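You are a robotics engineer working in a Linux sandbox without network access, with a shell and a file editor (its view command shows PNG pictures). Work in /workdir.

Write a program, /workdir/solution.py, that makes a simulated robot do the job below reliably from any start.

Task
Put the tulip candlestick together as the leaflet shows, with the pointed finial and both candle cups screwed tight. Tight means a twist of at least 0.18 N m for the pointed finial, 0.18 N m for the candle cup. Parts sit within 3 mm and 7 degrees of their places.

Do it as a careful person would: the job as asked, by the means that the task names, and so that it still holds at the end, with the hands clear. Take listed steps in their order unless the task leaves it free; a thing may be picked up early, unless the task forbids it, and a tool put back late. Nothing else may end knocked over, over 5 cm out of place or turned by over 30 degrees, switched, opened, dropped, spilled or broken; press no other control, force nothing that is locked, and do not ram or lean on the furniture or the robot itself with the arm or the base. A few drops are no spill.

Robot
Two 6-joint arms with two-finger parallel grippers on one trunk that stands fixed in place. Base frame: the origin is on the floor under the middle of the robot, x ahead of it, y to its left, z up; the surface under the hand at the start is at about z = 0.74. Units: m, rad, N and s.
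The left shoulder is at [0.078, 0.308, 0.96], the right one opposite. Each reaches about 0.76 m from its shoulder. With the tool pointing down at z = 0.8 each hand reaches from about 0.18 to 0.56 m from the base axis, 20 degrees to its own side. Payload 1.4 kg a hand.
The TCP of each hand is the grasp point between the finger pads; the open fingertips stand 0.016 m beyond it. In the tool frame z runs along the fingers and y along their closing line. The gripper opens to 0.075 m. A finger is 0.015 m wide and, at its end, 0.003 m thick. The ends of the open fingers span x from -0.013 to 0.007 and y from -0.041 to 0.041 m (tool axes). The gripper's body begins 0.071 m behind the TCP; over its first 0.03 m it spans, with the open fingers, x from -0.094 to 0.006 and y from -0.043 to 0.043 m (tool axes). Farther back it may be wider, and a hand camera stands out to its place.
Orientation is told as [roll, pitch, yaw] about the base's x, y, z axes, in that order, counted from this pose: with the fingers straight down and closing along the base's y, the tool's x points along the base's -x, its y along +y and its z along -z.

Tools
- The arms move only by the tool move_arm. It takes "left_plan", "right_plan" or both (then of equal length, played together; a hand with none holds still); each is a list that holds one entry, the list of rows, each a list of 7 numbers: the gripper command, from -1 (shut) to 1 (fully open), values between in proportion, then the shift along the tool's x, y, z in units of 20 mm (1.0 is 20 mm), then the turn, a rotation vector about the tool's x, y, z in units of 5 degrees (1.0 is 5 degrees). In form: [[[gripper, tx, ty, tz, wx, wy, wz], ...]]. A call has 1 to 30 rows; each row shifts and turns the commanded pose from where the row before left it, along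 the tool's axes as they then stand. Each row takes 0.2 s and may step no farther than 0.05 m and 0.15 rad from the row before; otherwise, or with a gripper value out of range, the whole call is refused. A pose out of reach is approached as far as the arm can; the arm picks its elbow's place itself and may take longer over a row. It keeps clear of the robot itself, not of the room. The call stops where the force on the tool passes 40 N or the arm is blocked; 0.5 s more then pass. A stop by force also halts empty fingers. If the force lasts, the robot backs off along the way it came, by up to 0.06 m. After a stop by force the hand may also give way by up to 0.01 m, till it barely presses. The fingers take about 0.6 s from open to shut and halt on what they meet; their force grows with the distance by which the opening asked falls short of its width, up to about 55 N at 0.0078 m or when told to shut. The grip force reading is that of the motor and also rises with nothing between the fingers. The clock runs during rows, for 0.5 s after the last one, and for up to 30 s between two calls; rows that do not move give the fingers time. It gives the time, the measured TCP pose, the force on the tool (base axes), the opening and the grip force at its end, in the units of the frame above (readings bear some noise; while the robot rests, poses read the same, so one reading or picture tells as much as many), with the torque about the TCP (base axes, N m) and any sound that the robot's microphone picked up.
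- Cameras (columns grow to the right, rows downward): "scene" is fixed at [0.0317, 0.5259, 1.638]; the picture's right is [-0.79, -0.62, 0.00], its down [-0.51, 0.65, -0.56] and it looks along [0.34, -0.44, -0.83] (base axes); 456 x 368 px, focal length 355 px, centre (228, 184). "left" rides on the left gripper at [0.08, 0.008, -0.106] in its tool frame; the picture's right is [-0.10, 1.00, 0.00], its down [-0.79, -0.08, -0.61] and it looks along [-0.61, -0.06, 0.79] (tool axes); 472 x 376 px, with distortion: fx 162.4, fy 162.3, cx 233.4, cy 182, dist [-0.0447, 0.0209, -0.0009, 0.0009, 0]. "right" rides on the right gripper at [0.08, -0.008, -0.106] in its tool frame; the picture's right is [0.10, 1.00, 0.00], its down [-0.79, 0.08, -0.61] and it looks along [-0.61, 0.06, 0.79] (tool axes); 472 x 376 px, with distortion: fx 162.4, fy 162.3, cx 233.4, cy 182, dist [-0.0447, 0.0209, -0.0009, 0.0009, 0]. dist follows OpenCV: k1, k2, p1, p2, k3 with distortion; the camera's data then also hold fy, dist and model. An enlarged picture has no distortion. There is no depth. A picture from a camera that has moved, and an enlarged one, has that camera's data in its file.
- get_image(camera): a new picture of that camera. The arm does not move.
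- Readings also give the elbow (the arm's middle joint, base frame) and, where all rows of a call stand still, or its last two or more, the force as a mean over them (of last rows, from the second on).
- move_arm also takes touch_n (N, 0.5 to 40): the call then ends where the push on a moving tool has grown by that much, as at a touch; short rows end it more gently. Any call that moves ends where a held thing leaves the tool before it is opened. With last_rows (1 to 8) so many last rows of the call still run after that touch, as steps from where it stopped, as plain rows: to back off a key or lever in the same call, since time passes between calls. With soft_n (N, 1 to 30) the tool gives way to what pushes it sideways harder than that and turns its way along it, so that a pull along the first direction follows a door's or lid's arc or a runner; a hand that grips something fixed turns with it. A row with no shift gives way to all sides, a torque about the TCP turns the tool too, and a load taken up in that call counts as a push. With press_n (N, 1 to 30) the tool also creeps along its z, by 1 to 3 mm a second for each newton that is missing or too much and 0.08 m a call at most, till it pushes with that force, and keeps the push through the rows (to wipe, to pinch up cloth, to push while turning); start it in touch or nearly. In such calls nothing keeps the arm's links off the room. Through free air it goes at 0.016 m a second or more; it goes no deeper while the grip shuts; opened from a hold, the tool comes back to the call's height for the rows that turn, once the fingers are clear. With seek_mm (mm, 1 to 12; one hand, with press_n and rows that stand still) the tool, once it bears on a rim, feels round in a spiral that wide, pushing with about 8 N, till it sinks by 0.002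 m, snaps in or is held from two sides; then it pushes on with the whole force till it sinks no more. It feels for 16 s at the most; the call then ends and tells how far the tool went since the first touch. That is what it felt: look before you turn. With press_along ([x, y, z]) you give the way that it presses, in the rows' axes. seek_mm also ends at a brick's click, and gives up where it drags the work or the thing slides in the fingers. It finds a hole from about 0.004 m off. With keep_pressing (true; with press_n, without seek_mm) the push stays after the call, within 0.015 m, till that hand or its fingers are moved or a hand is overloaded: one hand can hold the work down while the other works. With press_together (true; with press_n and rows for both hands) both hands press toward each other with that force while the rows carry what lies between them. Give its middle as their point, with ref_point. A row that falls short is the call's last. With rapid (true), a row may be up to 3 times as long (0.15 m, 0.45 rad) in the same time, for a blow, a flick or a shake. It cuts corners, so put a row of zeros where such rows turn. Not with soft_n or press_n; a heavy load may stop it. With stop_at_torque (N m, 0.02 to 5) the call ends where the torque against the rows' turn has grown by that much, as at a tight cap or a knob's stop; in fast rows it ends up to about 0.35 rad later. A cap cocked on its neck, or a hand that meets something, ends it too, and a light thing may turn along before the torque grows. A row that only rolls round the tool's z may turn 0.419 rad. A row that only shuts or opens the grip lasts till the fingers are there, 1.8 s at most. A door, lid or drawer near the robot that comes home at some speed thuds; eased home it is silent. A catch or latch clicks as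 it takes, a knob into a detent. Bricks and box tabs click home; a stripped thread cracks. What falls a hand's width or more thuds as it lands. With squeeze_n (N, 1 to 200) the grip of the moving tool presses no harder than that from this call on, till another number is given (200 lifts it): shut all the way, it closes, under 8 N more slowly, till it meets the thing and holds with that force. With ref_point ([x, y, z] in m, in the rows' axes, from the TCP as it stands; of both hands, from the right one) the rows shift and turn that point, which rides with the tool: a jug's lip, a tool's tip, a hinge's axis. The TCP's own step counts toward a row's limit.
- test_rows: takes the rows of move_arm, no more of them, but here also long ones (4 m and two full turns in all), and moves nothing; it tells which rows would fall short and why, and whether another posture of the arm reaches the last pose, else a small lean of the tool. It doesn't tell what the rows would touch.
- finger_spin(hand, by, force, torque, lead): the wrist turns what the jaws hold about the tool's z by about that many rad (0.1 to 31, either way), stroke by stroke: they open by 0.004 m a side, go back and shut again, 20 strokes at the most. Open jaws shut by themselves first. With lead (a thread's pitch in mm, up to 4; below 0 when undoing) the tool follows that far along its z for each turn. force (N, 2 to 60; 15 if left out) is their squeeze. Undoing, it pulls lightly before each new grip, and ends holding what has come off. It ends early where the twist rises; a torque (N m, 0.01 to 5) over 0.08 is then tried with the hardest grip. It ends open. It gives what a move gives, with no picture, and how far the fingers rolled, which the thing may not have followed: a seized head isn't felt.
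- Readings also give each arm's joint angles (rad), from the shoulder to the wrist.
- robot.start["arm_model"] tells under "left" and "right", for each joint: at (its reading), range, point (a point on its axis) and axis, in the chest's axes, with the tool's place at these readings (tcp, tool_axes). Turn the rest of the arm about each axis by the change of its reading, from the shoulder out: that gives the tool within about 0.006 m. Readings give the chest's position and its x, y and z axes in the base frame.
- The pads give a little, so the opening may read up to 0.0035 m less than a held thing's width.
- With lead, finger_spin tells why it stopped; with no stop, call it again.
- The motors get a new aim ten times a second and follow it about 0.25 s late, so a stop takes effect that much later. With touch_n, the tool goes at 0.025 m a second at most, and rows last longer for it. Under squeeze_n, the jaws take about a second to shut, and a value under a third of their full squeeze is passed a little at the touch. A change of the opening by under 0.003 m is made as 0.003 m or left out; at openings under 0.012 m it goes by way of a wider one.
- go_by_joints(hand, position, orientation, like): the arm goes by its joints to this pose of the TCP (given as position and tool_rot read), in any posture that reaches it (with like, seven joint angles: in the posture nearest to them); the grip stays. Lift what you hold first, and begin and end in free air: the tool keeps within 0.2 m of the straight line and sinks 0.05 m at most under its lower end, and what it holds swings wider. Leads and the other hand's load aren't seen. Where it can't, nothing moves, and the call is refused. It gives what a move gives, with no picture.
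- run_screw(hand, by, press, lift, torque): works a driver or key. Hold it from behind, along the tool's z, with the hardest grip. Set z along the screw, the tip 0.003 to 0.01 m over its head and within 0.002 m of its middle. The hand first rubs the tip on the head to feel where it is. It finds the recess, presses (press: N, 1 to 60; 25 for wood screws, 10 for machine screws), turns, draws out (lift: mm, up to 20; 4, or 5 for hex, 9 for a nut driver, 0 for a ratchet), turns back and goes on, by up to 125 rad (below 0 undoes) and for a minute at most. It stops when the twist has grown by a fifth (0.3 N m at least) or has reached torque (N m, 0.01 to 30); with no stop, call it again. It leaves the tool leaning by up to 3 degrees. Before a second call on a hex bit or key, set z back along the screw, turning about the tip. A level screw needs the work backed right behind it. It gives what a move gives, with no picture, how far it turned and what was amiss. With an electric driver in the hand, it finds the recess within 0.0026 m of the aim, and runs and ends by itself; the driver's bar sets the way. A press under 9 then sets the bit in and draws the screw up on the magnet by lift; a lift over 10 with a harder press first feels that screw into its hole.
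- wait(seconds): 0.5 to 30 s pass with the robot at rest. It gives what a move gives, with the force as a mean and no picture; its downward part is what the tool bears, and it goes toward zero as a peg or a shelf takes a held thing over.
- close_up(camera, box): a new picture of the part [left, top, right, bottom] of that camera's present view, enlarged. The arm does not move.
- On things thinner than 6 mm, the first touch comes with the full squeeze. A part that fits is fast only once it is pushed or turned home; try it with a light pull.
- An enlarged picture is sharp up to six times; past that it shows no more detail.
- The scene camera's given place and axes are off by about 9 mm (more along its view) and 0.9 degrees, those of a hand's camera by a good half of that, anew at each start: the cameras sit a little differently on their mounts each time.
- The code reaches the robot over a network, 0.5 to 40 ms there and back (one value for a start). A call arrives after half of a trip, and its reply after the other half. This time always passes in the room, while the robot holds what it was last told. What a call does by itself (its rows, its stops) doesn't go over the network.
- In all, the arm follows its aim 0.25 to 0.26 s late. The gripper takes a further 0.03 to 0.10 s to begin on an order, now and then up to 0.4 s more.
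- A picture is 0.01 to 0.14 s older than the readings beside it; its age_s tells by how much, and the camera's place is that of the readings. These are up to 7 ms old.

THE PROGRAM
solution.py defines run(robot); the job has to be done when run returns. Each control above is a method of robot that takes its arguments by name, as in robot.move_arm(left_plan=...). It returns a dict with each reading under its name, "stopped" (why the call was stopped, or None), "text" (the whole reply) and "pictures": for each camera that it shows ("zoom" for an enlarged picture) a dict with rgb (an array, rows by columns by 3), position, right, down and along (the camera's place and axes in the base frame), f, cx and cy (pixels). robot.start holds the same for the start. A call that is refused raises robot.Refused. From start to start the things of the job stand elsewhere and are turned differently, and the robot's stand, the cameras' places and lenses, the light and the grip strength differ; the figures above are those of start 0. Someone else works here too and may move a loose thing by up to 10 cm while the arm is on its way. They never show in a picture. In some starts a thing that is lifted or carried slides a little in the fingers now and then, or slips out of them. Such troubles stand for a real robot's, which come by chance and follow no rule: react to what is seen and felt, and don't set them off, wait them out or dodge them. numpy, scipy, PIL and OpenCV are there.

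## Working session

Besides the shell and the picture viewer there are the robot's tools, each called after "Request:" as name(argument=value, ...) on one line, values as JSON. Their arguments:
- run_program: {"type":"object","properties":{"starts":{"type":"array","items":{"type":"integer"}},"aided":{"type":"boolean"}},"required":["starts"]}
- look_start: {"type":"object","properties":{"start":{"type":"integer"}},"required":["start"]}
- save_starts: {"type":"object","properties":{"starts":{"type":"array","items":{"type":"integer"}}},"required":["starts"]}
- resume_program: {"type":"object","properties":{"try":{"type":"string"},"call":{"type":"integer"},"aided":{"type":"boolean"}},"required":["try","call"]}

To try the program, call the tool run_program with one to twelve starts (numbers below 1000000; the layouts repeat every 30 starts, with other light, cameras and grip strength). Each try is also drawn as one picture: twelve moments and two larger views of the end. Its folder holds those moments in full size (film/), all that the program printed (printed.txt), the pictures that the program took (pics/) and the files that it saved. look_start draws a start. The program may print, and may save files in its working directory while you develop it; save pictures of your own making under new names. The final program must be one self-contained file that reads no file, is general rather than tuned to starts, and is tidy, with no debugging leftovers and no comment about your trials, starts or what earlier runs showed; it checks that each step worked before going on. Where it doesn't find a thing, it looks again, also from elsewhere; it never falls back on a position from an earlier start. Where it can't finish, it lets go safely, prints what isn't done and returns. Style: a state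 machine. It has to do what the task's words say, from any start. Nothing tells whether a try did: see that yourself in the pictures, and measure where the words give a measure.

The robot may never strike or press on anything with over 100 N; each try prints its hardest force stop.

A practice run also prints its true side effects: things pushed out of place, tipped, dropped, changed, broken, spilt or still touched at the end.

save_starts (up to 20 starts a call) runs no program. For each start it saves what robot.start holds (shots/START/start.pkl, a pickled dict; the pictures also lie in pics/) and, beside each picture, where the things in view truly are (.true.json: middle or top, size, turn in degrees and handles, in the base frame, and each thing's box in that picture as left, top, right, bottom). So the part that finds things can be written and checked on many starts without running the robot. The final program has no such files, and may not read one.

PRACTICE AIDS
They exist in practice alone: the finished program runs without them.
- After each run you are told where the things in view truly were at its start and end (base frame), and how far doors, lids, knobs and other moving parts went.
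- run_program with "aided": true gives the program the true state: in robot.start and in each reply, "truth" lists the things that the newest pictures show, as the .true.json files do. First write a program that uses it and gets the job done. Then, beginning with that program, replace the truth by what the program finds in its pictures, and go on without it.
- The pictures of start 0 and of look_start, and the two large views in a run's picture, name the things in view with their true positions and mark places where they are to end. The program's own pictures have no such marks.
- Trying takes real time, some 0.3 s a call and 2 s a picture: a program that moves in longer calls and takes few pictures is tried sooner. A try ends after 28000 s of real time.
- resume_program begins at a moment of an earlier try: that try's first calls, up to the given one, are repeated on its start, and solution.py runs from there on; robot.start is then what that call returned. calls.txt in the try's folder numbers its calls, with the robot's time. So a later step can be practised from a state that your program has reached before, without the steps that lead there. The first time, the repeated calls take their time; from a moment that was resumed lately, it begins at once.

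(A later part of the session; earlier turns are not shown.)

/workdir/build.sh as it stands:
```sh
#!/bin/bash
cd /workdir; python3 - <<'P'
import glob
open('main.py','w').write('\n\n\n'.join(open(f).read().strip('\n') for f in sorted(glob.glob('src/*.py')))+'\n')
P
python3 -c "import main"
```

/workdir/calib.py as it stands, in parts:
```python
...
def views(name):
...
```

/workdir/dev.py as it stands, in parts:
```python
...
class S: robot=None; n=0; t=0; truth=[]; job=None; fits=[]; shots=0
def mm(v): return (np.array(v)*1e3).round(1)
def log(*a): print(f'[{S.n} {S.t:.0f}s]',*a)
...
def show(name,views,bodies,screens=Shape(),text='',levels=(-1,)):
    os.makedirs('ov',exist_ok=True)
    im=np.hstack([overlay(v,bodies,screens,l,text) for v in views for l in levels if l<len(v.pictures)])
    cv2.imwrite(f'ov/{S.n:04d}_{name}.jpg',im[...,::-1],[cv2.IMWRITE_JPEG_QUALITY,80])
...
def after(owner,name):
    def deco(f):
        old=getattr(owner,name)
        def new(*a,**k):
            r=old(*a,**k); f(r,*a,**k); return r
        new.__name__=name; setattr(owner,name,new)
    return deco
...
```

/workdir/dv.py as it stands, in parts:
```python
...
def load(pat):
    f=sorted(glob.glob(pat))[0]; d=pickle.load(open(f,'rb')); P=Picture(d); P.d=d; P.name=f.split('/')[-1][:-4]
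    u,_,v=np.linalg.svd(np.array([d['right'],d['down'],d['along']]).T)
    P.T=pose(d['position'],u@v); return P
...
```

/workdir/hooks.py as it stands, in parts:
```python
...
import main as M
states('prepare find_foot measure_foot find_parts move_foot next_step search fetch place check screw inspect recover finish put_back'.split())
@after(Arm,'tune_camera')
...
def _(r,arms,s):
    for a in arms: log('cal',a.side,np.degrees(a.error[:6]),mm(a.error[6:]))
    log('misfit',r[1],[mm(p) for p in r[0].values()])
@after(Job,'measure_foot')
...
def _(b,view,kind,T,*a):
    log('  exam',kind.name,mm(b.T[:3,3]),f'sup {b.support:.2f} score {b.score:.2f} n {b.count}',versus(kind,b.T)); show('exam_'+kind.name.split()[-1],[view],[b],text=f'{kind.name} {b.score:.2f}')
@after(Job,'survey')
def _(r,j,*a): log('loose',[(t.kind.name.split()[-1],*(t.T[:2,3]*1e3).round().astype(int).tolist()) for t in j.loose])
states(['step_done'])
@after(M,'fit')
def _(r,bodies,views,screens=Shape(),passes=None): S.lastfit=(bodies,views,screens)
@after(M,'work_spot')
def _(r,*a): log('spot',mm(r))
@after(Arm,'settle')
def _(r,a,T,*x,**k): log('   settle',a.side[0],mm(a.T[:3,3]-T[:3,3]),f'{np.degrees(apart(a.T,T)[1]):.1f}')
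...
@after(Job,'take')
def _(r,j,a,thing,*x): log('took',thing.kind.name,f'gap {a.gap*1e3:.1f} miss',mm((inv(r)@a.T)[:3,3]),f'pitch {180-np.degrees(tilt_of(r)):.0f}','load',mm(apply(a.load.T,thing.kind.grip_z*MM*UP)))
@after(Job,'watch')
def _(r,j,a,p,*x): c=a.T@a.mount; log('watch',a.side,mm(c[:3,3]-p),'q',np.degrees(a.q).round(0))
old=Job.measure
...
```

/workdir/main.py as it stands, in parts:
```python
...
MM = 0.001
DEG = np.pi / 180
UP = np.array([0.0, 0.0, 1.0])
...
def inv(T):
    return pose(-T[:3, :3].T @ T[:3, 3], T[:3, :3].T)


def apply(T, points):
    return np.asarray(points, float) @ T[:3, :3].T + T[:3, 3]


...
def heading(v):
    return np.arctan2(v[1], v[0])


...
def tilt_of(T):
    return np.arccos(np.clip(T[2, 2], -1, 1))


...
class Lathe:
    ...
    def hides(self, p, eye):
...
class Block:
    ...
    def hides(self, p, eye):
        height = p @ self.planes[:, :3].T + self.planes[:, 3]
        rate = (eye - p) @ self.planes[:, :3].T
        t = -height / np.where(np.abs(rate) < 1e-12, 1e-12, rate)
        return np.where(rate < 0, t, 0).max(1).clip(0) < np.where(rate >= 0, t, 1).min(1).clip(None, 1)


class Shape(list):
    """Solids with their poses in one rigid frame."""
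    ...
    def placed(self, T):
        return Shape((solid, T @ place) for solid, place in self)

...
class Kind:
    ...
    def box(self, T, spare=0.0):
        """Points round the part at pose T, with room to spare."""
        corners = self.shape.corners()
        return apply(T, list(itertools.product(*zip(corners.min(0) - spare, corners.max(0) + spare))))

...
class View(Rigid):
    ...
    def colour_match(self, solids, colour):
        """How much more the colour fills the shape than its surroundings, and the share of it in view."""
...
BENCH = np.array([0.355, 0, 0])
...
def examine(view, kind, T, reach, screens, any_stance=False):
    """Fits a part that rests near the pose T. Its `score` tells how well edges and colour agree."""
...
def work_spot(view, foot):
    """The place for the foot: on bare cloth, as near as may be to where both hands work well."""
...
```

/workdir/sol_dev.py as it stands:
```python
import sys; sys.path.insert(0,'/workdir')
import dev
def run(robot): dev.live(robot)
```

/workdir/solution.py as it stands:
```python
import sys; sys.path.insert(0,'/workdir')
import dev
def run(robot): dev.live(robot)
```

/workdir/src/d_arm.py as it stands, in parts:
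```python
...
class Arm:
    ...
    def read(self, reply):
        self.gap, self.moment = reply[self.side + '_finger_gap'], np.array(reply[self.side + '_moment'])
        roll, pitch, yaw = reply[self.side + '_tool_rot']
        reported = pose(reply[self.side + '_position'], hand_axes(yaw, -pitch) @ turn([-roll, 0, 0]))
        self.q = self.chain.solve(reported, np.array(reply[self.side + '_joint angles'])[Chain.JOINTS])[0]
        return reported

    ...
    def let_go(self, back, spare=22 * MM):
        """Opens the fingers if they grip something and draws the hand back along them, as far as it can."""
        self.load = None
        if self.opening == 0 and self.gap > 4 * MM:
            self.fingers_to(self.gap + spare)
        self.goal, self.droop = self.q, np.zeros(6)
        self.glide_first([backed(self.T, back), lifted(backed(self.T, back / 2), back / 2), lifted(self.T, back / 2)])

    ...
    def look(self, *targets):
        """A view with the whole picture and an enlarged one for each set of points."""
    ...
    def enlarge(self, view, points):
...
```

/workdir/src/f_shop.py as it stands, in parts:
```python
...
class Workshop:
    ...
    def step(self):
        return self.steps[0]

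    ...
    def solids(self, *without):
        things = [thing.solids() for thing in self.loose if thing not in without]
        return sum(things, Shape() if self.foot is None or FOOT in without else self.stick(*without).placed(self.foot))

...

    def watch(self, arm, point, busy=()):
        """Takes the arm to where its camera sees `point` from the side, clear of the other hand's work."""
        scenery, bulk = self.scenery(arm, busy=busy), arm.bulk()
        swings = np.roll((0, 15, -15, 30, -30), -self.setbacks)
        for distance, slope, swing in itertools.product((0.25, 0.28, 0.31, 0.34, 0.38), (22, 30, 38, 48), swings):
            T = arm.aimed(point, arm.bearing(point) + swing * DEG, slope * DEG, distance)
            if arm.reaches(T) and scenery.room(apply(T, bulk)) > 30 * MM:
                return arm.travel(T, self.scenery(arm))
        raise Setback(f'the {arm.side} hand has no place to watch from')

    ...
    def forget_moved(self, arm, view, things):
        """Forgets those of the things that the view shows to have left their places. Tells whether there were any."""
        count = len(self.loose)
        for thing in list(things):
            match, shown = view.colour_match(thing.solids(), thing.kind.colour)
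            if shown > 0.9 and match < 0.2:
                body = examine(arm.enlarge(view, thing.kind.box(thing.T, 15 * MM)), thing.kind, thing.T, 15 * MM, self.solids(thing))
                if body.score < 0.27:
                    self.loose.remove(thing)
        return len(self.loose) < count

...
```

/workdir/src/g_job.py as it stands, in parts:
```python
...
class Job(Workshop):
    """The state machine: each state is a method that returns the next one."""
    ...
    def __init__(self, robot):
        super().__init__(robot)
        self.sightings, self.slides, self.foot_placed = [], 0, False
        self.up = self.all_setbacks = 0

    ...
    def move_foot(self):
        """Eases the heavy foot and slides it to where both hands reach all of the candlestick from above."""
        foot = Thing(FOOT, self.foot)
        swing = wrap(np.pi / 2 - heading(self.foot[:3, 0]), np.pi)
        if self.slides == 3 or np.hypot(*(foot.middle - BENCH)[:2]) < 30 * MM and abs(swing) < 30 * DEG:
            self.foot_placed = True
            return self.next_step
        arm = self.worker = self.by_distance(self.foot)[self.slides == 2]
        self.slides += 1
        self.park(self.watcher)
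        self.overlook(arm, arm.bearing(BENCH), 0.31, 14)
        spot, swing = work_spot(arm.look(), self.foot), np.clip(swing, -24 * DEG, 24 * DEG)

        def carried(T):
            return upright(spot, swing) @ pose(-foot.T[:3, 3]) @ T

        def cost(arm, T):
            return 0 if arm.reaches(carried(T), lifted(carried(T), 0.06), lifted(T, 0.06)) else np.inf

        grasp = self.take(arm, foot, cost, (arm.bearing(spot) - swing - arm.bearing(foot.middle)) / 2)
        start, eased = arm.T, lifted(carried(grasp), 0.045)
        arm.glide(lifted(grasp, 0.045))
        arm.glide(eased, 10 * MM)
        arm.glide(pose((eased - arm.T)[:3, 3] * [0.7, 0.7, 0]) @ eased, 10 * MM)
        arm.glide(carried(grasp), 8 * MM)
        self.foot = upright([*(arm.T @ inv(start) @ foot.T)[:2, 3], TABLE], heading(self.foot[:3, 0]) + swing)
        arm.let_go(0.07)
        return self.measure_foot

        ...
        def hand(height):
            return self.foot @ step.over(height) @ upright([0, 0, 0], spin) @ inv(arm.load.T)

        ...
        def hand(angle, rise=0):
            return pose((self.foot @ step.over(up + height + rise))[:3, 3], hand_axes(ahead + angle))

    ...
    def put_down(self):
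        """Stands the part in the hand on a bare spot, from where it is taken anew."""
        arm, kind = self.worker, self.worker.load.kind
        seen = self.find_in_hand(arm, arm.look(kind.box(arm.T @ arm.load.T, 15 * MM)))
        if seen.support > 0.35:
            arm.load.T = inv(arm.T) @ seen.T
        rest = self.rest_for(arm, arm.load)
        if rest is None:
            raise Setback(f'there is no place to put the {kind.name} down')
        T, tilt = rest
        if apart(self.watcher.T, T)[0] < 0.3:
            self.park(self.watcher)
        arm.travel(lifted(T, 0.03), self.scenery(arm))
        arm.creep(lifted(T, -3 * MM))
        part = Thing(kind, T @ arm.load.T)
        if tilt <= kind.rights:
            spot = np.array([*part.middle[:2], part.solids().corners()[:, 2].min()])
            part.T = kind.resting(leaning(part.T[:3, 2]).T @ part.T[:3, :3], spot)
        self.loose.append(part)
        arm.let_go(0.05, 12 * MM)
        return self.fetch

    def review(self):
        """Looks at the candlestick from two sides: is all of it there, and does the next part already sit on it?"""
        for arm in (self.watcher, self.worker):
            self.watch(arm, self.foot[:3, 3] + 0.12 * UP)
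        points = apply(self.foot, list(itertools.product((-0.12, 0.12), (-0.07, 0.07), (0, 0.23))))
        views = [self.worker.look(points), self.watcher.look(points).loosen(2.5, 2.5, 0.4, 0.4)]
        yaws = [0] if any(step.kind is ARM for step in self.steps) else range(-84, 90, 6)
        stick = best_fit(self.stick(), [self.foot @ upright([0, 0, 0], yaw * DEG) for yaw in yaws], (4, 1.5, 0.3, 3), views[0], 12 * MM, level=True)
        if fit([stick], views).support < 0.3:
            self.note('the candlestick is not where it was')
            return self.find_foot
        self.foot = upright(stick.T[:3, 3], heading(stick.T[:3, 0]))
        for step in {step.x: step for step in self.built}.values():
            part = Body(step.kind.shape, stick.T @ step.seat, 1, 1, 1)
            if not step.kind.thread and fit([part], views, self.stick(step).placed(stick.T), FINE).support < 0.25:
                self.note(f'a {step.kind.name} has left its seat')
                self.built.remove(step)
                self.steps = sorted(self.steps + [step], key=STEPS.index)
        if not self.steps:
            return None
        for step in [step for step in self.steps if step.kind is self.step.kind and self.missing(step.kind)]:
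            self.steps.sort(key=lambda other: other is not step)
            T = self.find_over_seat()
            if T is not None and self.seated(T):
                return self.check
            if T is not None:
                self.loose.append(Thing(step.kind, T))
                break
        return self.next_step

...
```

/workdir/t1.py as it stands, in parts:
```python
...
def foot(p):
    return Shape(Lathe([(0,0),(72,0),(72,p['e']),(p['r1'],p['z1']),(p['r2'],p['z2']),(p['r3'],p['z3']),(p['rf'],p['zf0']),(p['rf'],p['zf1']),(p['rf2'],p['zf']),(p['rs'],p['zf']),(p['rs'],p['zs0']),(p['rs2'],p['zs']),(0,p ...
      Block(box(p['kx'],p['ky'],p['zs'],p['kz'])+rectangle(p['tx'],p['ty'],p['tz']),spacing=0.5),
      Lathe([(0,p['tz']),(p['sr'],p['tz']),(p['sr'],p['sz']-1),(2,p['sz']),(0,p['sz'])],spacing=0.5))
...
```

```bash
cd /workdir; python3 - <<'P'
def sub(path, old, new, count=1):
    s=open(path).read()
    assert old in s, (path, old)
    open(path,'w').write(s.replace(old,new,count))
sub('src/g_job.py', """        arm.let_go(0.05, 12 * MM)
        return self.fetch
""", """        arm.let_go(0.05, 12 * MM)
        return self.recover
""")
sub('src/f_shop.py', "def watch(self, arm, point, busy=()):", "def watch(self, arm, point, busy=(), nearest=0.25):")
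sub('src/f_shop.py', "itertools.product((0.25, 0.28, 0.31, 0.34, 0.38), (22, 30, 38, 48), swings)", "itertools.product(nearest + 0.03 * np.arange(5), (22, 30, 38, 48), swings)")
sub('src/g_job.py', "self.watch(arm, self.foot[:3, 3] + 0.12 * UP)", "self.watch(arm, self.foot[:3, 3] + 0.12 * UP, nearest=0.31)")
sub('src/g_job.py', "np.hypot(*(foot.middle - BENCH)[:2]) < 30 * MM", "np.hypot(*(foot.middle - self.spot)[:2]) < 30 * MM")
sub('src/g_job.py', "        spot, swing = work_spot(arm.look(), self.foot), np.clip(swing, -24 * DEG, 24 * DEG)\n", "        spot = self.spot = work_spot(arm.look(), self.foot)\n        swing = np.clip(swing, -24 * DEG, 24 * DEG)\n")
sub('src/g_job.py', "self.sightings, self.slides, self.foot_placed = [], 0, False", "self.sightings, self.spot, self.slides, self.foot_placed = [], BENCH, 0, False")
sub('src/f_shop.py', """            match, shown = view.colour_match(thing.solids(), thing.kind.colour)
            if shown > 0.9 and match < 0.2:
                body = examine(arm.enlarge(view, thing.kind.box(thing.T, 15 * MM)), thing.kind, thing.T, 15 * MM, self.solids(thing))
                if body.score < 0.27:
                    self.loose.remove(thing)
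""", """            kind, screens = thing.kind, self.solids(thing)
            match, shown = view.colour_match(thing.solids(), kind.colour)
            if shown > 0.9 and match < 0.2 and screens.hides(apply(thing.T, kind.core), view.T[:3, 3]).mean() < 0.3:
                if examine(arm.enlarge(view, kind.box(thing.T, 15 * MM)), kind, thing.T, 15 * MM, screens).score < 0.27:
                    self.loose.remove(thing)
""")
s=open('hooks.py').read()
s=s.replace("screw inspect recover finish put_back'","screw review recover finish put_down'")
s=s.replace("""    for a in arms: log('cal',a.side,np.degrees(a.error[:6]),mm(a.error[6:]))
    log('misfit',r[1],[mm(p) for p in r[0].values()])""","""    for a in arms: log('cal',a.side,np.degrees(r[0][a][:6]),mm(r[0][a][6:]))
    log('misfit',r[2],[mm(p) for p in r[1].values()])""")
s=s.replace("def _(r,bodies,views,screens=Shape(),passes=None): S.lastfit=(bodies,views,screens)","def _(r,bodies,views,screens=Shape(),passes=None):\n    if len(bodies)==2: S.lastfit=(bodies,views,screens)\n    if len(views)==2 and len(bodies)==1 and views[1].pictures[-1] is not getattr(S,'lp',None) and sys._getframe(2).f_code.co_name=='review':\n        log('  review',len(r.shape),f'sup {r.support:.2f} n {r.count}',mm(r.T[:3,3]),f'yaw {np.degrees(heading(r.T[:3,0])):.1f}'); show(f'rev{len(r.shape)}',views,[r],screens)")
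s=s.replace("def _(r,j,*a): log('loose'","def _(r,j,*a,**k): log('loose'")
s=s.replace("def _(r,j,a,p,*x): c=","def _(r,j,a,p,*x,**k): c=")
s=s.replace("f'sup {b.support:.2f} score {b.score:.2f} n {b.count}'","f'tilt {np.degrees(tilt_of(b.T)):.0f} sup {b.support:.2f} score {b.score:.2f} n {b.count}'")
s=s.replace("'load',mm(apply(a.load.T,thing.kind.grip_z*MM*UP)))","'load',mm(apply(a.load.T,thing.kind.grip_z*MM*UP)),f'lean {np.degrees(np.arccos(-a.load.T[2,2])):.0f}')")
s+='''
@after(Arm,'sweep')
def _(r,a,p,**k):
    if a.opening==0: log('   roll',len(p),r,a.moment[2],a.gap)
@after(Job,'find_in_hand')
def _(b,j,a,v):
    T=a.T@a.load.T; d=np.abs(a.load.kind.box(b.T)-a.load.kind.box(T)).max()
    if d>3*MM: log('  inhand',f'sup {b.support:.2f}',mm((inv(a.T)@b.T-a.load.T)[:3,3]),f'{np.degrees(tilt_of(inv(T)@b.T)):.0f}deg'); show('inhand',[v],[b],a.hand().placed(a.T))
oldnote=Job.note
def note(j,t):
    log('SETBACK',t,[(x['name'].split()[-1],mm(x['centre']).astype(int).tolist(),x['tilt']) for x in S.truth if x['name'].endswith(j.step.kind.name)] if j.steps else '')
    if isinstance(t,Exception) and not isinstance(t,Setback): traceback.print_exception(t,file=sys.stdout)
    oldnote(j,t)
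    if j.setbacks>=CONF.get('patience',99) or time.time()-S.t0>CONF.get('real',1e9): j.setbacks=99
Job.note=note
CONF=json.load(open('/workdir/conf.json'))
if CONF.get('script'): exec(open('/workdir/'+CONF['script']).read())
'''
open('hooks.py','w').write(s)
open('conf.json','w').write('{"patience":6,"real":4200}')
P
./build.sh; python3 -c "import hooks"; cp sol_dev.py solution.py
```

```text
(no output)
```

Request:
run_program(starts=[0,8], aided=true)

```text
start 0: the program ran to its end; ended at 1259 s after 1318 calls; force stops 0; side effects: none; picture: runs/026_start0/film.png
truly, at the start (base frame, m): candlestick foot middle [0.457, 0.036, 0.8], turned -79.0 degrees; red glass ball middle [0.263, 0.465, 0.767], turned -86.0 degrees; brass collar middle [0.269, 0.386, 0.758], turned -86.0 degrees; candlestick arm middle [0.39, 0.297, 0.764], turned 4.0 degrees; drip dish middle [0.453, 0.479, 0.754], turned -86.0 degrees; short candle middle [0.373, -0.2, 0.778], turned -89.0 degrees; tulip shade middle [0.478, -0.198, 0.792], turned -89.0 degrees; drip dish middle [0.489, 0.397, 0.754], turned -86.0 degrees; short candle middle [0.375, -0.311, 0.778], turned -89.0 degrees; tulip shade middle [0.48, -0.31, 0.792], turned -89.0 degrees; pointed finial middle [0.354, 0.392, 0.768], turned -86.0 degrees; candle cup middle [0.283, -0.201, 0.766], turned -89.0 degrees; candle cup middle [0.285, -0.313, 0.766], turned -89.0 degrees; right candlestick tray middle [0.394, -0.255, 0.747], turned -89.0 degrees; left candlestick tray middle [0.384, 0.385, 0.747], turned -86.0 degrees; yellow t-shirt middle [0.401, -0.559, 0.773], its own corners (two of the hem, then the upper outer ends) [[0.337, -0.554, 0.741], [0.375, -0.564, 0.741], [0.426,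 -0.652, 0.741], [0.351, -0.48, 0.741]], the middle of its top edge [0.498, -0.575, 0.741], 22% lying open
truly, at the end (base frame, m): candlestick foot middle [0.36, 0.018, 0.8], turned -96.0 degrees; red glass ball middle [0.36, 0.019, 0.789], turned -171.0 degrees; brass collar middle [0.36, 0.019, 0.822], turned -132.0 degrees; candlestick arm middle [0.36, 0.019, 0.852], turned -97.0 degrees; drip dish middle [0.35, -0.066, 0.856], turned -156.0 degrees; tulip shade middle [0.371, 0.103, 0.921], turned -50.0 degrees; drip dish middle [0.37, 0.103, 0.856], turned -133.0 degrees; tulip shade middle [0.35, -0.065, 0.921], turned -42.0 degrees; pointed finial middle [0.36, 0.018, 0.87], turned -161.0 degrees; candle cup middle [0.37, 0.103, 0.876], turned 53.0 degrees; candle cup middle [0.349, -0.066, 0.876], turned -37.0 degrees; right candlestick tray middle [0.394, -0.255, 0.747], turned -89.0 degrees; left candlestick tray middle [0.384, 0.385, 0.747], turned -86.0 degrees; yellow t-shirt middle [0.401, -0.559, 0.773], its own corners (two of the hem, then the upper outer ends) [[0.337, -0.554, 0.741], [0.375, -0.564, 0.741], [0.426, -0.652, 0.741], [0.351, -0.48, 0.741]], the middle of its top edge [0.498, -0.575, 0.741], 22% lying open
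Setback: the collar is not where it was
Setback: the left arm was stopped: stopped in row 5 (left hand): the held thing left the tool; the commanded pose is now the measured one
Setback: the drip dish is not where it was
Setback: the candle cup does not come tight
The candlestick is complete.
[1318 1259s] END real 2438

start 8: the program ran to its end; ended at 1024 s after 1027 calls; force stops 0; side effects: none; picture: runs/026_start8/film.png
truly, at the start (base frame, m): candlestick foot middle [0.569, 0.031, 0.8], turned -62.0 degrees; red glass ball middle [0.361, 0.449, 0.767], turned -93.0 degrees; brass collar middle [0.357, 0.37, 0.758], turned -93.0 degrees; candlestick arm middle [0.466, 0.266, 0.764], turned -3.0 degrees; drip dish middle [0.551, 0.438, 0.754], turned -93.0 degrees; short candle middle [0.477, -0.213, 0.778], turned -102.0 degrees; tulip shade middle [0.58, -0.234, 0.792], turned -102.0 degrees; drip dish middle [0.576, 0.353, 0.754], turned -93.0 degrees; short candle middle [0.455, -0.322, 0.778], turned -102.0 degrees; tulip shade middle [0.558, -0.343, 0.792], turned -102.0 degrees; pointed finial middle [0.442, 0.365, 0.768], turned -93.0 degrees; candle cup middle [0.389, -0.195, 0.766], turned -102.0 degrees; candle cup middle [0.367, -0.304, 0.766], turned -102.0 degrees; left candlestick tray middle [0.471, 0.354, 0.747], turned -93.0 degrees; yellow t-shirt middle [0.501, -0.559, 0.773], its own corners (two of the hem, then the upper outer ends) [[0.437, -0.554, 0.741], [0.475, -0.564, 0.741], [0.526, -0.652, 0.741], [0.451, -0.48, 0.741]], the middle of its top edge [0.598, -0.575, 0.741], 22% lying open; right candlestick tray middle [0.486, -0.272, 0.747], turned -102.0 degrees
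truly, at the end (base frame, m): candlestick foot middle [0.338, 0.009, 0.8], turned -67.0 degrees; red glass ball middle [0.339, 0.009, 0.789], turned -165.0 degrees; brass collar middle [0.339, 0.009, 0.822], turned -152.0 degrees; candlestick arm middle [0.338, 0.009, 0.852], turned -71.0 degrees; drip dish middle [0.365, -0.072, 0.856], turned -159.0 degrees; short candle middle [0.477, -0.213, 0.778], turned -102.0 degrees; tulip shade middle [0.58, -0.234, 0.792], turned -102.0 degrees; drip dish middle [0.311, 0.089, 0.856], turned -140.0 degrees; short candle middle [0.301, -0.471, 0.772], turned -135.0 degrees; tulip shade middle [0.558, -0.343, 0.792], turned -102.0 degrees; pointed finial middle [0.338, 0.009, 0.87], turned -147.0 degrees; candle cup middle [0.365, -0.072, 0.876], turned -72.0 degrees; candle cup middle [0.311, 0.09, 0.876], turned -52.0 degrees; right candlestick tray middle [0.486, -0.272, 0.747], turned -102.0 degrees; yellow t-shirt middle [0.501, -0.559, 0.773], its own corners (two of the hem, then the upper outer ends) [[0.437, -0.554, 0.741], [0.475, -0.564, 0.741], [0.526, -0.652, 0.741], [0.451, -0.48, 0.741]], the middle of its top edge [0.598, -0.575, 0.741], 22% lying open; left candlestick tray middle [0.471, 0.354, 0.747], turned -93.0 degrees
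Setback: the ball has to be taken anew
Traceback (most recent call last):
Setback: it found no way there; nothing moved
Traceback (most recent call last):
Setback: it found no way there; nothing moved
Traceback (most recent call last):
Setback: it found no way there; nothing moved
Traceback (most recent call last):
Setback: it found no way there; nothing moved
Traceback (most recent call last):
Setback: it found no way there; nothing moved
Traceback (most recent call last):
Setback: it found no way there; nothing moved
Traceback (most recent call last):
Setback: it found no way there; nothing moved
Not done: candle, candle, shade, shade
[1020 1024s] END real 1939
```

```bash
cd /workdir; grep -n -A22 "SETBACK" runs/026_start8/log.txt | grep -v -e settle -e sight | cut -c1-200 | sed -n '1,75p'
```

```text
123:[238 194s] SETBACK the ball has to be taken anew [('ball', [354, 446, 795], 2)]
124-Setback: the ball has to be taken anew
125-[238 194s] == put_down ball real 322
126-[252 212s]    creep False 0.5 -1.1 1.2 | -0.3 -0.1 -0.1 | 0.3 -0.5 0.1 | 0.9 -0.6 0.5 | 0.4 -0.2 0.6 | 0.5 -0.3 2.6 | 0.4 -0.5 2.6 | 0.6 0.0 2.6 | 0.7 -0.1 2.6 | 0.5 -0.4 2.6
127-[254 214s] == recover ball real 349
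128-[258 219s] == review ball real 354
129-[259 222s] watch right [-132.8 -255.7  118.8] q [ 30. -32. 139.  29.  66. -22.]
130-[260 225s] watch left [-142.5  251.3  117.2] q [ 26. -36. 143.  33.  64. -23.]
131-[264 225s]   review 3 sup 0.60 n 1381 [346.8   7.6 739.8] yaw 114.5
132-[264 225s] == next_step ball real 363
133-[264 225s] == fetch ball real 363
134-[267 228s]   exam ball [314.9 175.  740.3] tilt 1 sup 0.78 score 0.83 n 447 err[9.2 3.  0.3]
135-[272 235s]    creep True -1.9 -0.1 -2.1 | -0.9 0.5 -0.5 | 0.4 1.0 -1.0 | 1.2 0.7 0.4
136-[274 235s]   exam ball [314.7 175.3 740.1] tilt 0 sup 0.77 score 0.82 n 454 err[8.8 3.3 0.1]
137-[277 238s]    creep True 2.9 -0.8 2.2 | -0.6 1.3 -1.8 | 0.1 0.2 0.9
138-[279 238s]   exam ball [314.1 174.7 740.1] tilt 0 sup 0.77 score 0.82 n 451 err[8.2 2.7 0.1]
140-[280 240s] took ball gap 51.0 miss [-1.3  0.4 -0.5] pitch 12 load [ 1.7  0.  11. ] lean 12
141-[281 242s] == place ball real 386
142-[282 243s] watch right [-119.4 -231.8  108.1] q [ 34. -26. 142.  18.  68. -20.]
143-[287 246s]   meas [ -1.5   3.1 113.1] lean0.6 sup 0.65/0.57 dp [ 0.5 -0.2 -0.3] w [0.7 1.6 1.5] true[ -2.   2. 113.] tilt1 foot[338.   9.]y-66.0
144-[292 252s]    creep True 0.3 -1.6 -0.6 | 2.3 -3.6 2.4 | 1.9 -3.7 0.8 | -0.3 -0.9 -0.1 | -1.1 0.5 -0.8
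145-[296 252s]   meas [-1.9 -0.5 97.8] lean1.3 sup 0.57/0.58 dp [ 0.7 -0.2 -0.4] w [2.4 2.1 1.3] true[-3. -2. 98.] tilt1 foot[338.   9.]y-66.0
--
460:[989 987s] SETBACK it found no way there; nothing moved [('candle', [477, -213, 778], 0), ('candle', [452, -323, 806], 1)]
461-Traceback (most recent call last):
462-  File "/workdir/main.py", line 1408, in attempt
463-    return action()
464-  File "/workdir/dev.py", line 92, in new
465-    return old(self)
466-  File "/workdir/main.py", line 1573, in place
467-    self.watch(self.watcher, (self.foot @ step.over(kind.entry))[:3, 3], busy)
468-    ~~~~~~~~~~^^^^^^^^^^^^^^^^^^^^^^^^^^^^^^^^^^^^^^^^^^^^^^^^^^^^^^^^^^^^^^^^
469-  File "/workdir/dev.py", line 81, in new
470-    r=old(*a,**k); f(r,*a,**k); return r
471-  File "/workdir/main.py", line 1147, in watch
472-    return arm.travel(T, self.scenery(arm))
473-           ~~~~~~~~~~^^^^^^^^^^^^^^^^^^^^^^
474-  File "/workdir/main.py", line 885, in travel
475-    self.anchor()
476-    ~~~~~~~~~~~^^
477-  File "/workdir/main.py", line 774, in anchor
478-    self.read(self.robot.go_by_joints(hand=self.side, position=self.command[:3, 3].tolist(), orientation=angles))
479-              ~~~~~~~~~~~~~~~~~~~~~~~^^^^^^^^^^^^^^^^^^^^^^^^^^^^^^^^^^^^^^^^^^^^^^^^^^^^^^^^^^^^^^^^^^^^^^^^^^^
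480-  File "/workdir/dev.py", line 25, in call
481-    try: r=getattr(s.r,name)(**k)
482-           ~~~~~~~~~~~~~~~~~^^^^^
--
492:[991 990s] SETBACK it found no way there; nothing moved [('candle', [477, -213, 778], 0), ('candle', [453, -323, 847], 1)]
493-Traceback (most recent call last):
494-  File "/workdir/main.py", line 1408, in attempt
495-    return action()
496-  File "/workdir/dev.py", line 92, in new
497-    return old(self)
498-  File "/workdir/main.py", line 1573, in place
499-    self.watch(self.watcher, (self.foot @ step.over(kind.entry))[:3, 3], busy)
500-    ~~~~~~~~~~^^^^^^^^^^^^^^^^^^^^^^^^^^^^^^^^^^^^^^^^^^^^^^^^^^^^^^^^^^^^^^^^
501-  File "/workdir/dev.py", line 81, in new
502-    r=old(*a,**k); f(r,*a,**k); return r
503-  File "/workdir/main.py", line 1147, in watch
504-    return arm.travel(T, self.scenery(arm))
505-           ~~~~~~~~~~^^^^^^^^^^^^^^^^^^^^^^
506-  File "/workdir/main.py", line 864, in travel
507-    self.anchor()
508-    ~~~~~~~~~~~^^
509-  File "/workdir/main.py", line 774, in anchor
510-    self.read(self.robot.go_by_joints(hand=self.side, position=self.command[:3, 3].tolist(), orientation=angles))
511-              ~~~~~~~~~~~~~~~~~~~~~~~^^^^^^^^^^^^^^^^^^^^^^^^^^^^^^^^^^^^^^^^^^^^^^^^^^^^^^^^^^^^^^^^^^^^^^^^^^^
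512-  File "/workdir/dev.py", line 25, in call
513-    try: r=getattr(s.r,name)(**k)
514-           ~~~~~~~~~~~~~~~~~^^^^^
--
526:[1011 1014s] SETBACK it found no way there; nothing moved [('candle', [477, -213, 778], 0), ('candle', [301, -471, 772], 0)]
527-Traceback (most recent call last):
528-  File "/workdir/main.py", line 1408, in attempt
529-    return action()
```

View /workdir/runs/026_start0/film.png

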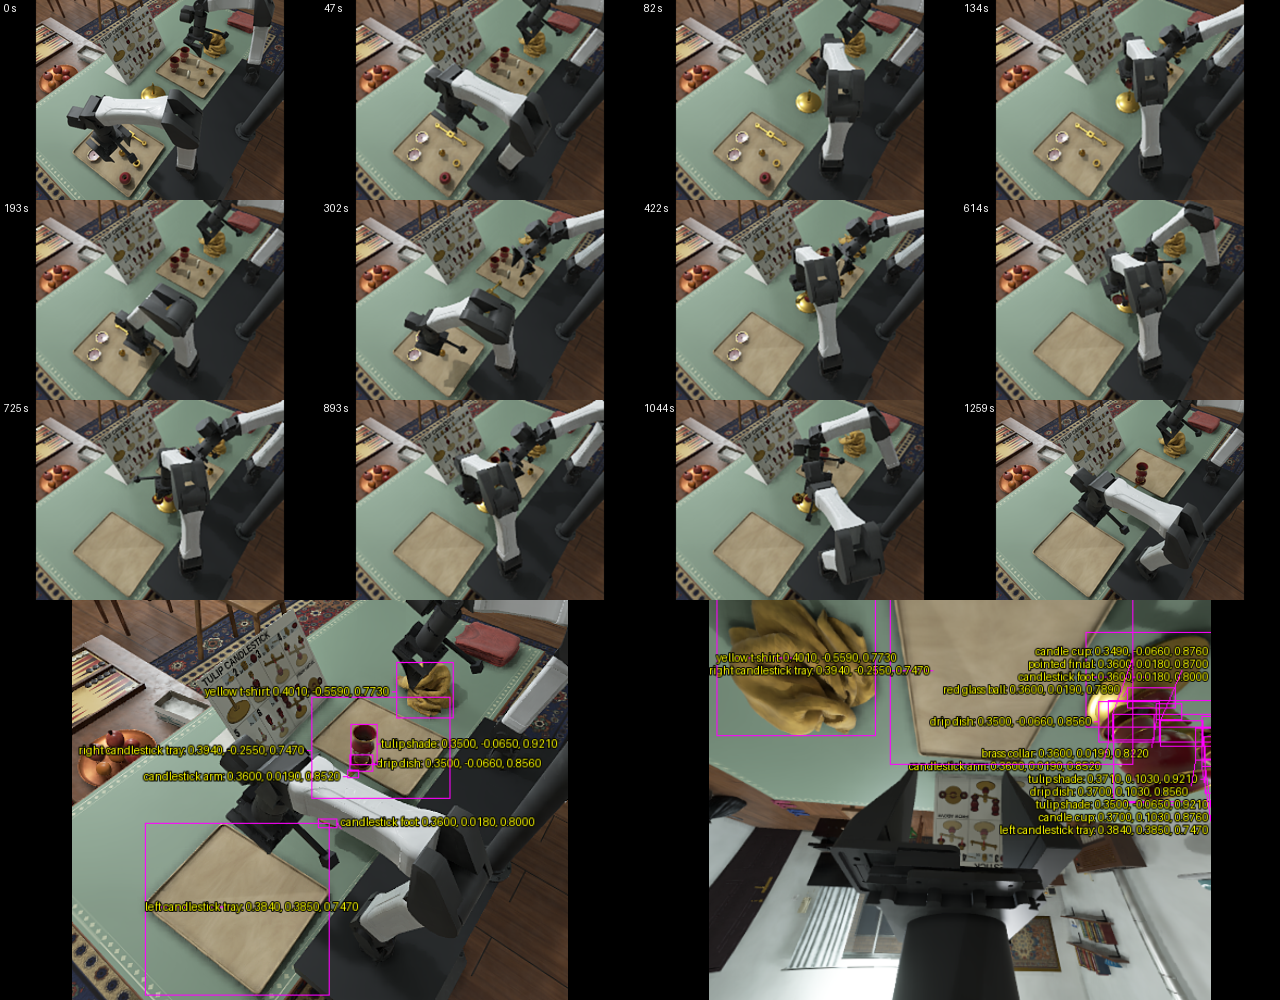

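```bash
cd /workdir; grep -v -e settle -e sight -e "^  " runs/026_start8/log.txt | cut -c1-260 | sed -n '1,14p'; echo ...; grep -v -e settle -e sight -e "^  " runs/026_start8/log.txt | grep -B12 "has to be taken" | cut -c1-220 | head -60; echo; grep -e TEXT runs/026_start8/log.txt | cut -c1-330; grep -B6 -m1 "found no way" runs/026_start8/log.txt | cut -c1-330
```

```text
[0 0s] == prepare ball real 0
[4 2s] mount left [ 6.2 -1.   4.3] [-0.1 -0.1 -0.2] [97.3 97.7 95. ]
[8 4s] mount right [-0.7 -5.  -1.1] [-0.4  0.1  0.3] [92.3 91.5 92. ]
[8 4s] == find_foot ball real 11
[12 7s] == measure_foot ball real 17
[49 36s] cal left [ 0.4  0.6 -0.  -3.8  0.8  0.3] [-4.1  0.3  6. ]
[49 36s] cal right [-0.6 -0.1  0.6 -1.1 -0.1  0.1] [ 4.1 -0.3  1.5]
[49 36s] misfit [1.4 0.3 0.6 0.7 1.4 0.8 0.4 0.6 0.4] [array([579.9,  27.4, 740. ])]
[49 36s] foot [579.9  27.4 740. ] err[10.9 -3.6  0.3] yaw-0.6
[49 36s] == find_parts ball real 68
[53 42s]   exam arm [ 403.3 -238.1  746.3] tilt 0 sup 0.09 score 0.11 n 591 err[ -62.7 -504.     0.3] yaw-74.2
[54 42s]   exam arm [380.7 378.7 746.2] tilt 0 sup 0.10 score 0.06 n 758 err[-85.3 112.8   0.2] yaw-3.0
[55 42s]   exam arm [477.1 263.7 745.4] tilt 0 sup 0.50 score 0.52 n 765 err[11.2 -2.2 -0.6] yaw-1.4
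[55 42s]   exam ball [375.4 448.8 746.1] tilt 1 sup 0.67 score 0.72 n 228 err[14.6 -0.1  0.1]
...
[220 174s] foot [347.1   7.9 740. ] err[ 9.1 -1.1  0.3] yaw0.2
[220 174s] == find_parts ball real 302
[220 174s] == move_foot ball real 302
[220 174s] == next_step ball real 302
[220 174s] == fetch ball real 302
[223 179s]   exam ball [370.6 453.3 746.2] tilt 1 sup 0.79 score 0.84 n 451 err[9.9 4.2 0.2]
[228 185s]    creep True -2.0 -1.6 -2.5 | 1.0 0.0 1.7 | -0.3 -0.6 -1.6 | -0.8 -0.1 -0.9
[230 185s]   exam ball [370.  453.4 746.4] tilt 1 sup 0.68 score 0.73 n 455 err[9.1 4.2 0.4]
[233 189s]    creep True 0.9 1.0 1.3 | -1.8 -0.3 -0.9 | -1.9 -0.2 -1.3
[235 189s]   exam ball [369.8 453.  746.5] tilt 0 sup 0.70 score 0.75 n 449 err[8.9 3.8 0.5]
[237 192s] took ball gap 51.0 miss [ 1.4 -0.2  1.1] pitch 12 load [-1.4  0.   7.9] lean 12
[238 194s] == place ball real 322
[238 194s] SETBACK the ball has to be taken anew [('ball', [354, 446, 795], 2)]
Setback: the ball has to be taken anew

[177 141s] TEXT left hand out of reach, approached as far as the arm can: row 1 (row 1: the arm can't take that pose from this posture; short by 0.0 m and 0.07 rad)
[553 519s] TEXT stopped in row 19 (left hand): the torque grew by the amount asked; the commanded pose is now the measured one
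[767 751s] TEXT stopped in row 6 (left hand): the torque grew by the amount asked; the commanded pose is now the measured one
[881 890s] TEXT stopped in row 4 (right hand): the torque grew by the amount asked; the commanded pose is now the measured one
[903 911s] TEXT stopped in row 5 (right hand): the torque grew by the amount asked; the commanded pose is now the measured one
[929 932s] TEXT stopped in row 5 (right hand): the torque grew by the amount asked; the commanded pose is now the measured one
[951 952s] TEXT stopped in row 5 (right hand): the torque grew by the amount asked; the commanded pose is now the measured one
[989 987s] TEXT left hand out of reach, approached as far as the arm can: row 5 (row 5: the arm would meet the robot's body; short by 0.021 m and 0.035 rad)
[984 981s]    creep True -2.5 0.4 -1.2 | 0.1 0.1 -0.4 | -1.0 -0.6 -1.1
[986 981s]   exam candle [ 459.9 -327.4  744.5] tilt 0 sup 0.67 score 0.62 n 219 err[ 4.9 -5.3 -1.5]
[986 981s]    settle r [-1.  -1.  -1.2] 0.2
[987 984s] took candle gap 17.1 miss [ 0.3 -0.8  1.6] pitch 12 load [-0.3  0.   4.4] lean 12
[988 986s] == place candle real 1879
[989 987s] TEXT left hand out of reach, approached as far as the arm can: row 5 (row 5: the arm would meet the robot's body; short by 0.021 m and 0.035 rad)
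[989 987s] SETBACK it found no way there; nothing moved [('candle', [477, -213, 778], 0), ('candle', [452, -323, 806], 1)]
```

```bash
cd /workdir; grep -v -e settle -e sight -e "^  " -e creep runs/026_start0/log.txt | grep -B5 -A16 SETBACK | cut -c1-190 | sed -n '1,75p'
```

```text
[215 155s] == step_done ball real 282
[215 155s] == next_step collar real 282
[215 155s] == fetch collar real 282
[218 159s]   exam collar [256.8 367.2 746.9] tilt 1 sup 0.72 score 0.77 n 405 err[-9.  17.2  0.9]
[225 165s]   exam collar [262.6 363.  746. ] tilt 0 sup 0.02 score -0.08 n 405 err[-0.4 52.  -0. ]
[225 165s] SETBACK the collar is not where it was [('collar', [263, 311, 758], 0)]
Setback: the collar is not where it was
[225 165s] == recover collar real 297
[230 173s] == review collar real 304
[231 176s] watch right [-129.2 -257.6  118.5] q [ 33. -30. 139.  21.  69. -18.]
[232 179s] watch left [-148.8  248.7  119.9] q [ 21. -36. 141.  31.  64. -23.]
[236 179s]   review 4 sup 0.58 n 1584 [348.7  15.2 739.8] yaw 83.1
[236 179s]   review 1 sup 0.58 n 405 [349.6  15.1 767.8] yaw 83.1
[242 179s]   meas [ 8.5 -0.   6.3] lean2.2 sup 0.10/0.45 dp [ 1.5 -3.  -0.5] w [-1.1 -4.9  1.4] true[-97. 293. -64.] tilt0 foot[360.  18.]y-96.0
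[242 179s] == next_step collar real 314
[242 179s] == search collar real 314
[246 186s]   exam collar [255.4 313.6 746.6] tilt 1 sup 0.81 score 0.86 n 386 err[-7.5  2.5  0.6]
[247 186s]   exam collar [236.  314.6 746.6] tilt 4 sup 0.27 score 0.19 n 312 err[-26.9   2.8   0.6]
[248 186s]   exam collar [290.9 282.5 762.8] tilt 93 sup 0.17 score 0.18 n 386 err[ 28.4 -16.5   4.2]
[248 186s] loose [('dish', 483, 398), ('dish', 447, 480), ('finial', 346, 394), ('arm', 382, 298), ('cup', 269, -317), ('cup', 268, -206), ('shade', 465, -314), ('candle', 358, -205), ('shad
[248 186s] == fetch collar real 323
[251 190s]   exam collar [251.4 312.1 747.1] tilt 1 sup 0.72 score 0.77 n 404 err[-11.4   1.    1.1]
--
[525 473s]   exam drip dish [446.2 477.2 745.1] tilt 1 sup 0.66 score 0.71 n 559 err[-6.8 -1.9 -1. ]
[533 480s]   exam drip dish [445.2 477.4 746.5] tilt 1 sup 0.60 score 0.65 n 549 err[-7.6 -1.6  0.5]
[537 482s]   exam drip dish [445.2 477.2 746.5] tilt 1 sup 0.59 score 0.64 n 548 err[-7.7 -1.8  0.5]
[540 487s] took drip dish gap 56.9 miss [0.8 0.5 0.9] pitch 12 load [-0.8  0.   8.1] lean 13
[541 490s] TEXT stopped in row 5 (left hand): the held thing left the tool; the commanded pose is now the measured one
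[541 490s] SETBACK the left arm was stopped: stopped in row 5 (left hand): the held thing left the tool; the commanded pose is now the measured one [('dish', [443, 474, 754], 0), ('dish', [4
Setback: the left arm was stopped: stopped in row 5 (left hand): the held thing left the tool; the commanded pose is now the measured one
[541 490s] == recover drip dish real 906
[543 492s] == place drip dish real 908
[544 493s] watch right [-144.  -212.7  107.3] q [ 24. -41. 144.  26.  67. -19.]
[549 498s]   inhand sup 0.14 [-10.1   6.9   0.3] 34deg
[549 498s]   meas [-1.2  5.7 52.3] lean1.9 sup 0.08/0.49 dp [-0.5  2.6  0.7] w [-0.1  0.1  2.7] true[ 139.4  463.4 -102. ] tilt0 foot[360.  18.]y-96.0
[549 498s] SETBACK the drip dish is not where it was [('dish', [443, 474, 754], 0), ('dish', [489, 397, 754], 0)]
Setback: the drip dish is not where it was
[549 498s] == recover drip dish real 917
[555 508s] == review drip dish real 928
[556 512s] watch right [ -58.4 -282.8  117.3] q [ 20. -15. 128.  31.  51. -44.]
[557 515s] watch left [-148.6  247.2  118.8] q [ 22. -36. 142.  30.  64. -22.]
[561 515s]   review 13 sup 0.50 n 2595 [349.8  15.2 738.7] yaw 82.5
[567 515s]   meas [-3.5 -3.5  8.1] lean3.4 sup 0.08/0.48 dp [ 0.6 -1.7  0.1] w [ 0.4 -2.9  1.1] true[ 139.4  463.4 -102. ] tilt0 foot[360.  18.]y-96.0
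[573 515s]   meas [-3.7 -1.3  3.2] lean3.2 sup 0.12/0.45 dp [-0.9  2.4  1. ] w [ 3.1 -1.8 -0.1] true[ 118.6  294.6 -102. ] tilt0 foot[360.  18.]y-96.0
[573 515s] == next_step drip dish real 947
[573 515s] == search drip dish real 947
[577 524s]   exam drip dish [438.5 474.7 745.5] tilt 1 sup 0.64 score 0.69 n 550 err[-4.3  0.7 -0.5]
[578 524s]   exam drip dish [438.3 474.6 745.5] tilt 2 sup 0.65 score 0.70 n 550 err[-4.4  0.6 -0.5]
[579 524s]   exam drip dish [423.2 457.6 774.4] tilt 87 sup 0.32 score 0.37 n 429 err[-14.1 -10.8  20.8]
[579 524s] loose [('dish', 483, 398), ('cup', 269, -317), ('cup', 268, -206), ('shade', 465, -314), ('candle', 358, -205), ('shade', 464, -202), ('candle', 359, -316), ('dish', 438, 475)]
[579 524s] == fetch drip dish real 956
[582 528s]   exam drip dish [437.  471.8 745.1] tilt 1 sup 0.69 score 0.74 n 559 err[-5.9 -2.3 -0.9]
--
[903 854s]    roll 1 True 0.17 0.0299
[904 855s]    roll 1 True 0.11 0.0299
[905 856s]    roll 1 True 0.05 0.0295
[906 856s]    roll 1 True 0.17 0.0295
[907 857s]    roll 1 True -0.09 0.0295
[908 858s] SETBACK the candle cup does not come tight [('cup', [370, 103, 876], 0), ('cup', [285, -313, 766], 0)]
Setback: the candle cup does not come tight
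[908 858s] == recover candle cup real 1603
[913 866s] == review candle cup real 1609
[914 869s] watch right [-127.9 -259.2  118.2] q [ 33. -30. 139.  21.  68. -19.]
[915 872s] watch left [-151.6  245.2  118.6] q [ 23. -37. 142.  30.  66. -21.]
[919 872s]   review 15 sup 0.52 n 3095 [348.9  15.3 739.3] yaw 82.5
[919 872s]   review 1 sup 0.62 n 474 [338.7 -69.  847.8] yaw 82.5
[919 872s]   review 1 sup 0.47 n 429 [361.1  99.9 847.3] yaw 82.5
[925 872s]   meas [ 0.1  0.1 -0.2] lean0.1 sup 0.52/0.48 dp [-0.9  1.1  0.2] w [ 2.6 -3.7 -0.5] true[-0.4 -0.4 -0. ] tilt0 foot[360.  18.]y-96.0
[925 872s] == check candle cup real 1621
[929 872s]   meas [ 0.1  0.1 -0.1] lean0.1 sup 0.53/0.48 dp [ 0.2  0.1 -4.2] w [ 2.7 -3.6 -0.6] true[-0.4 -0.4 -0. ] tilt0 foot[360.  18.]y-96.0
[929 872s] == screw candle cup real 1624
[930 878s] watch right [-106.5 -272.   114.7] q [ 42. -13. 129.  13.  71. -16.]
[940 888s]   meas [ 0.1 -0.2 -0.1] lean0.0 sup 0.58/0.52 dp [-2.1  1.9  0.8] w [-0.4 -0.7  0.1] true[-0.4 -0.4 -0. ] tilt0 foot[360.  18.]y-96.0
[946 897s] TEXT stopped in row 4 (left hand): the torque grew by the amount asked; the commanded pose is now the measured one
[946 897s]    roll 23 False -0.06 0.0295
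```

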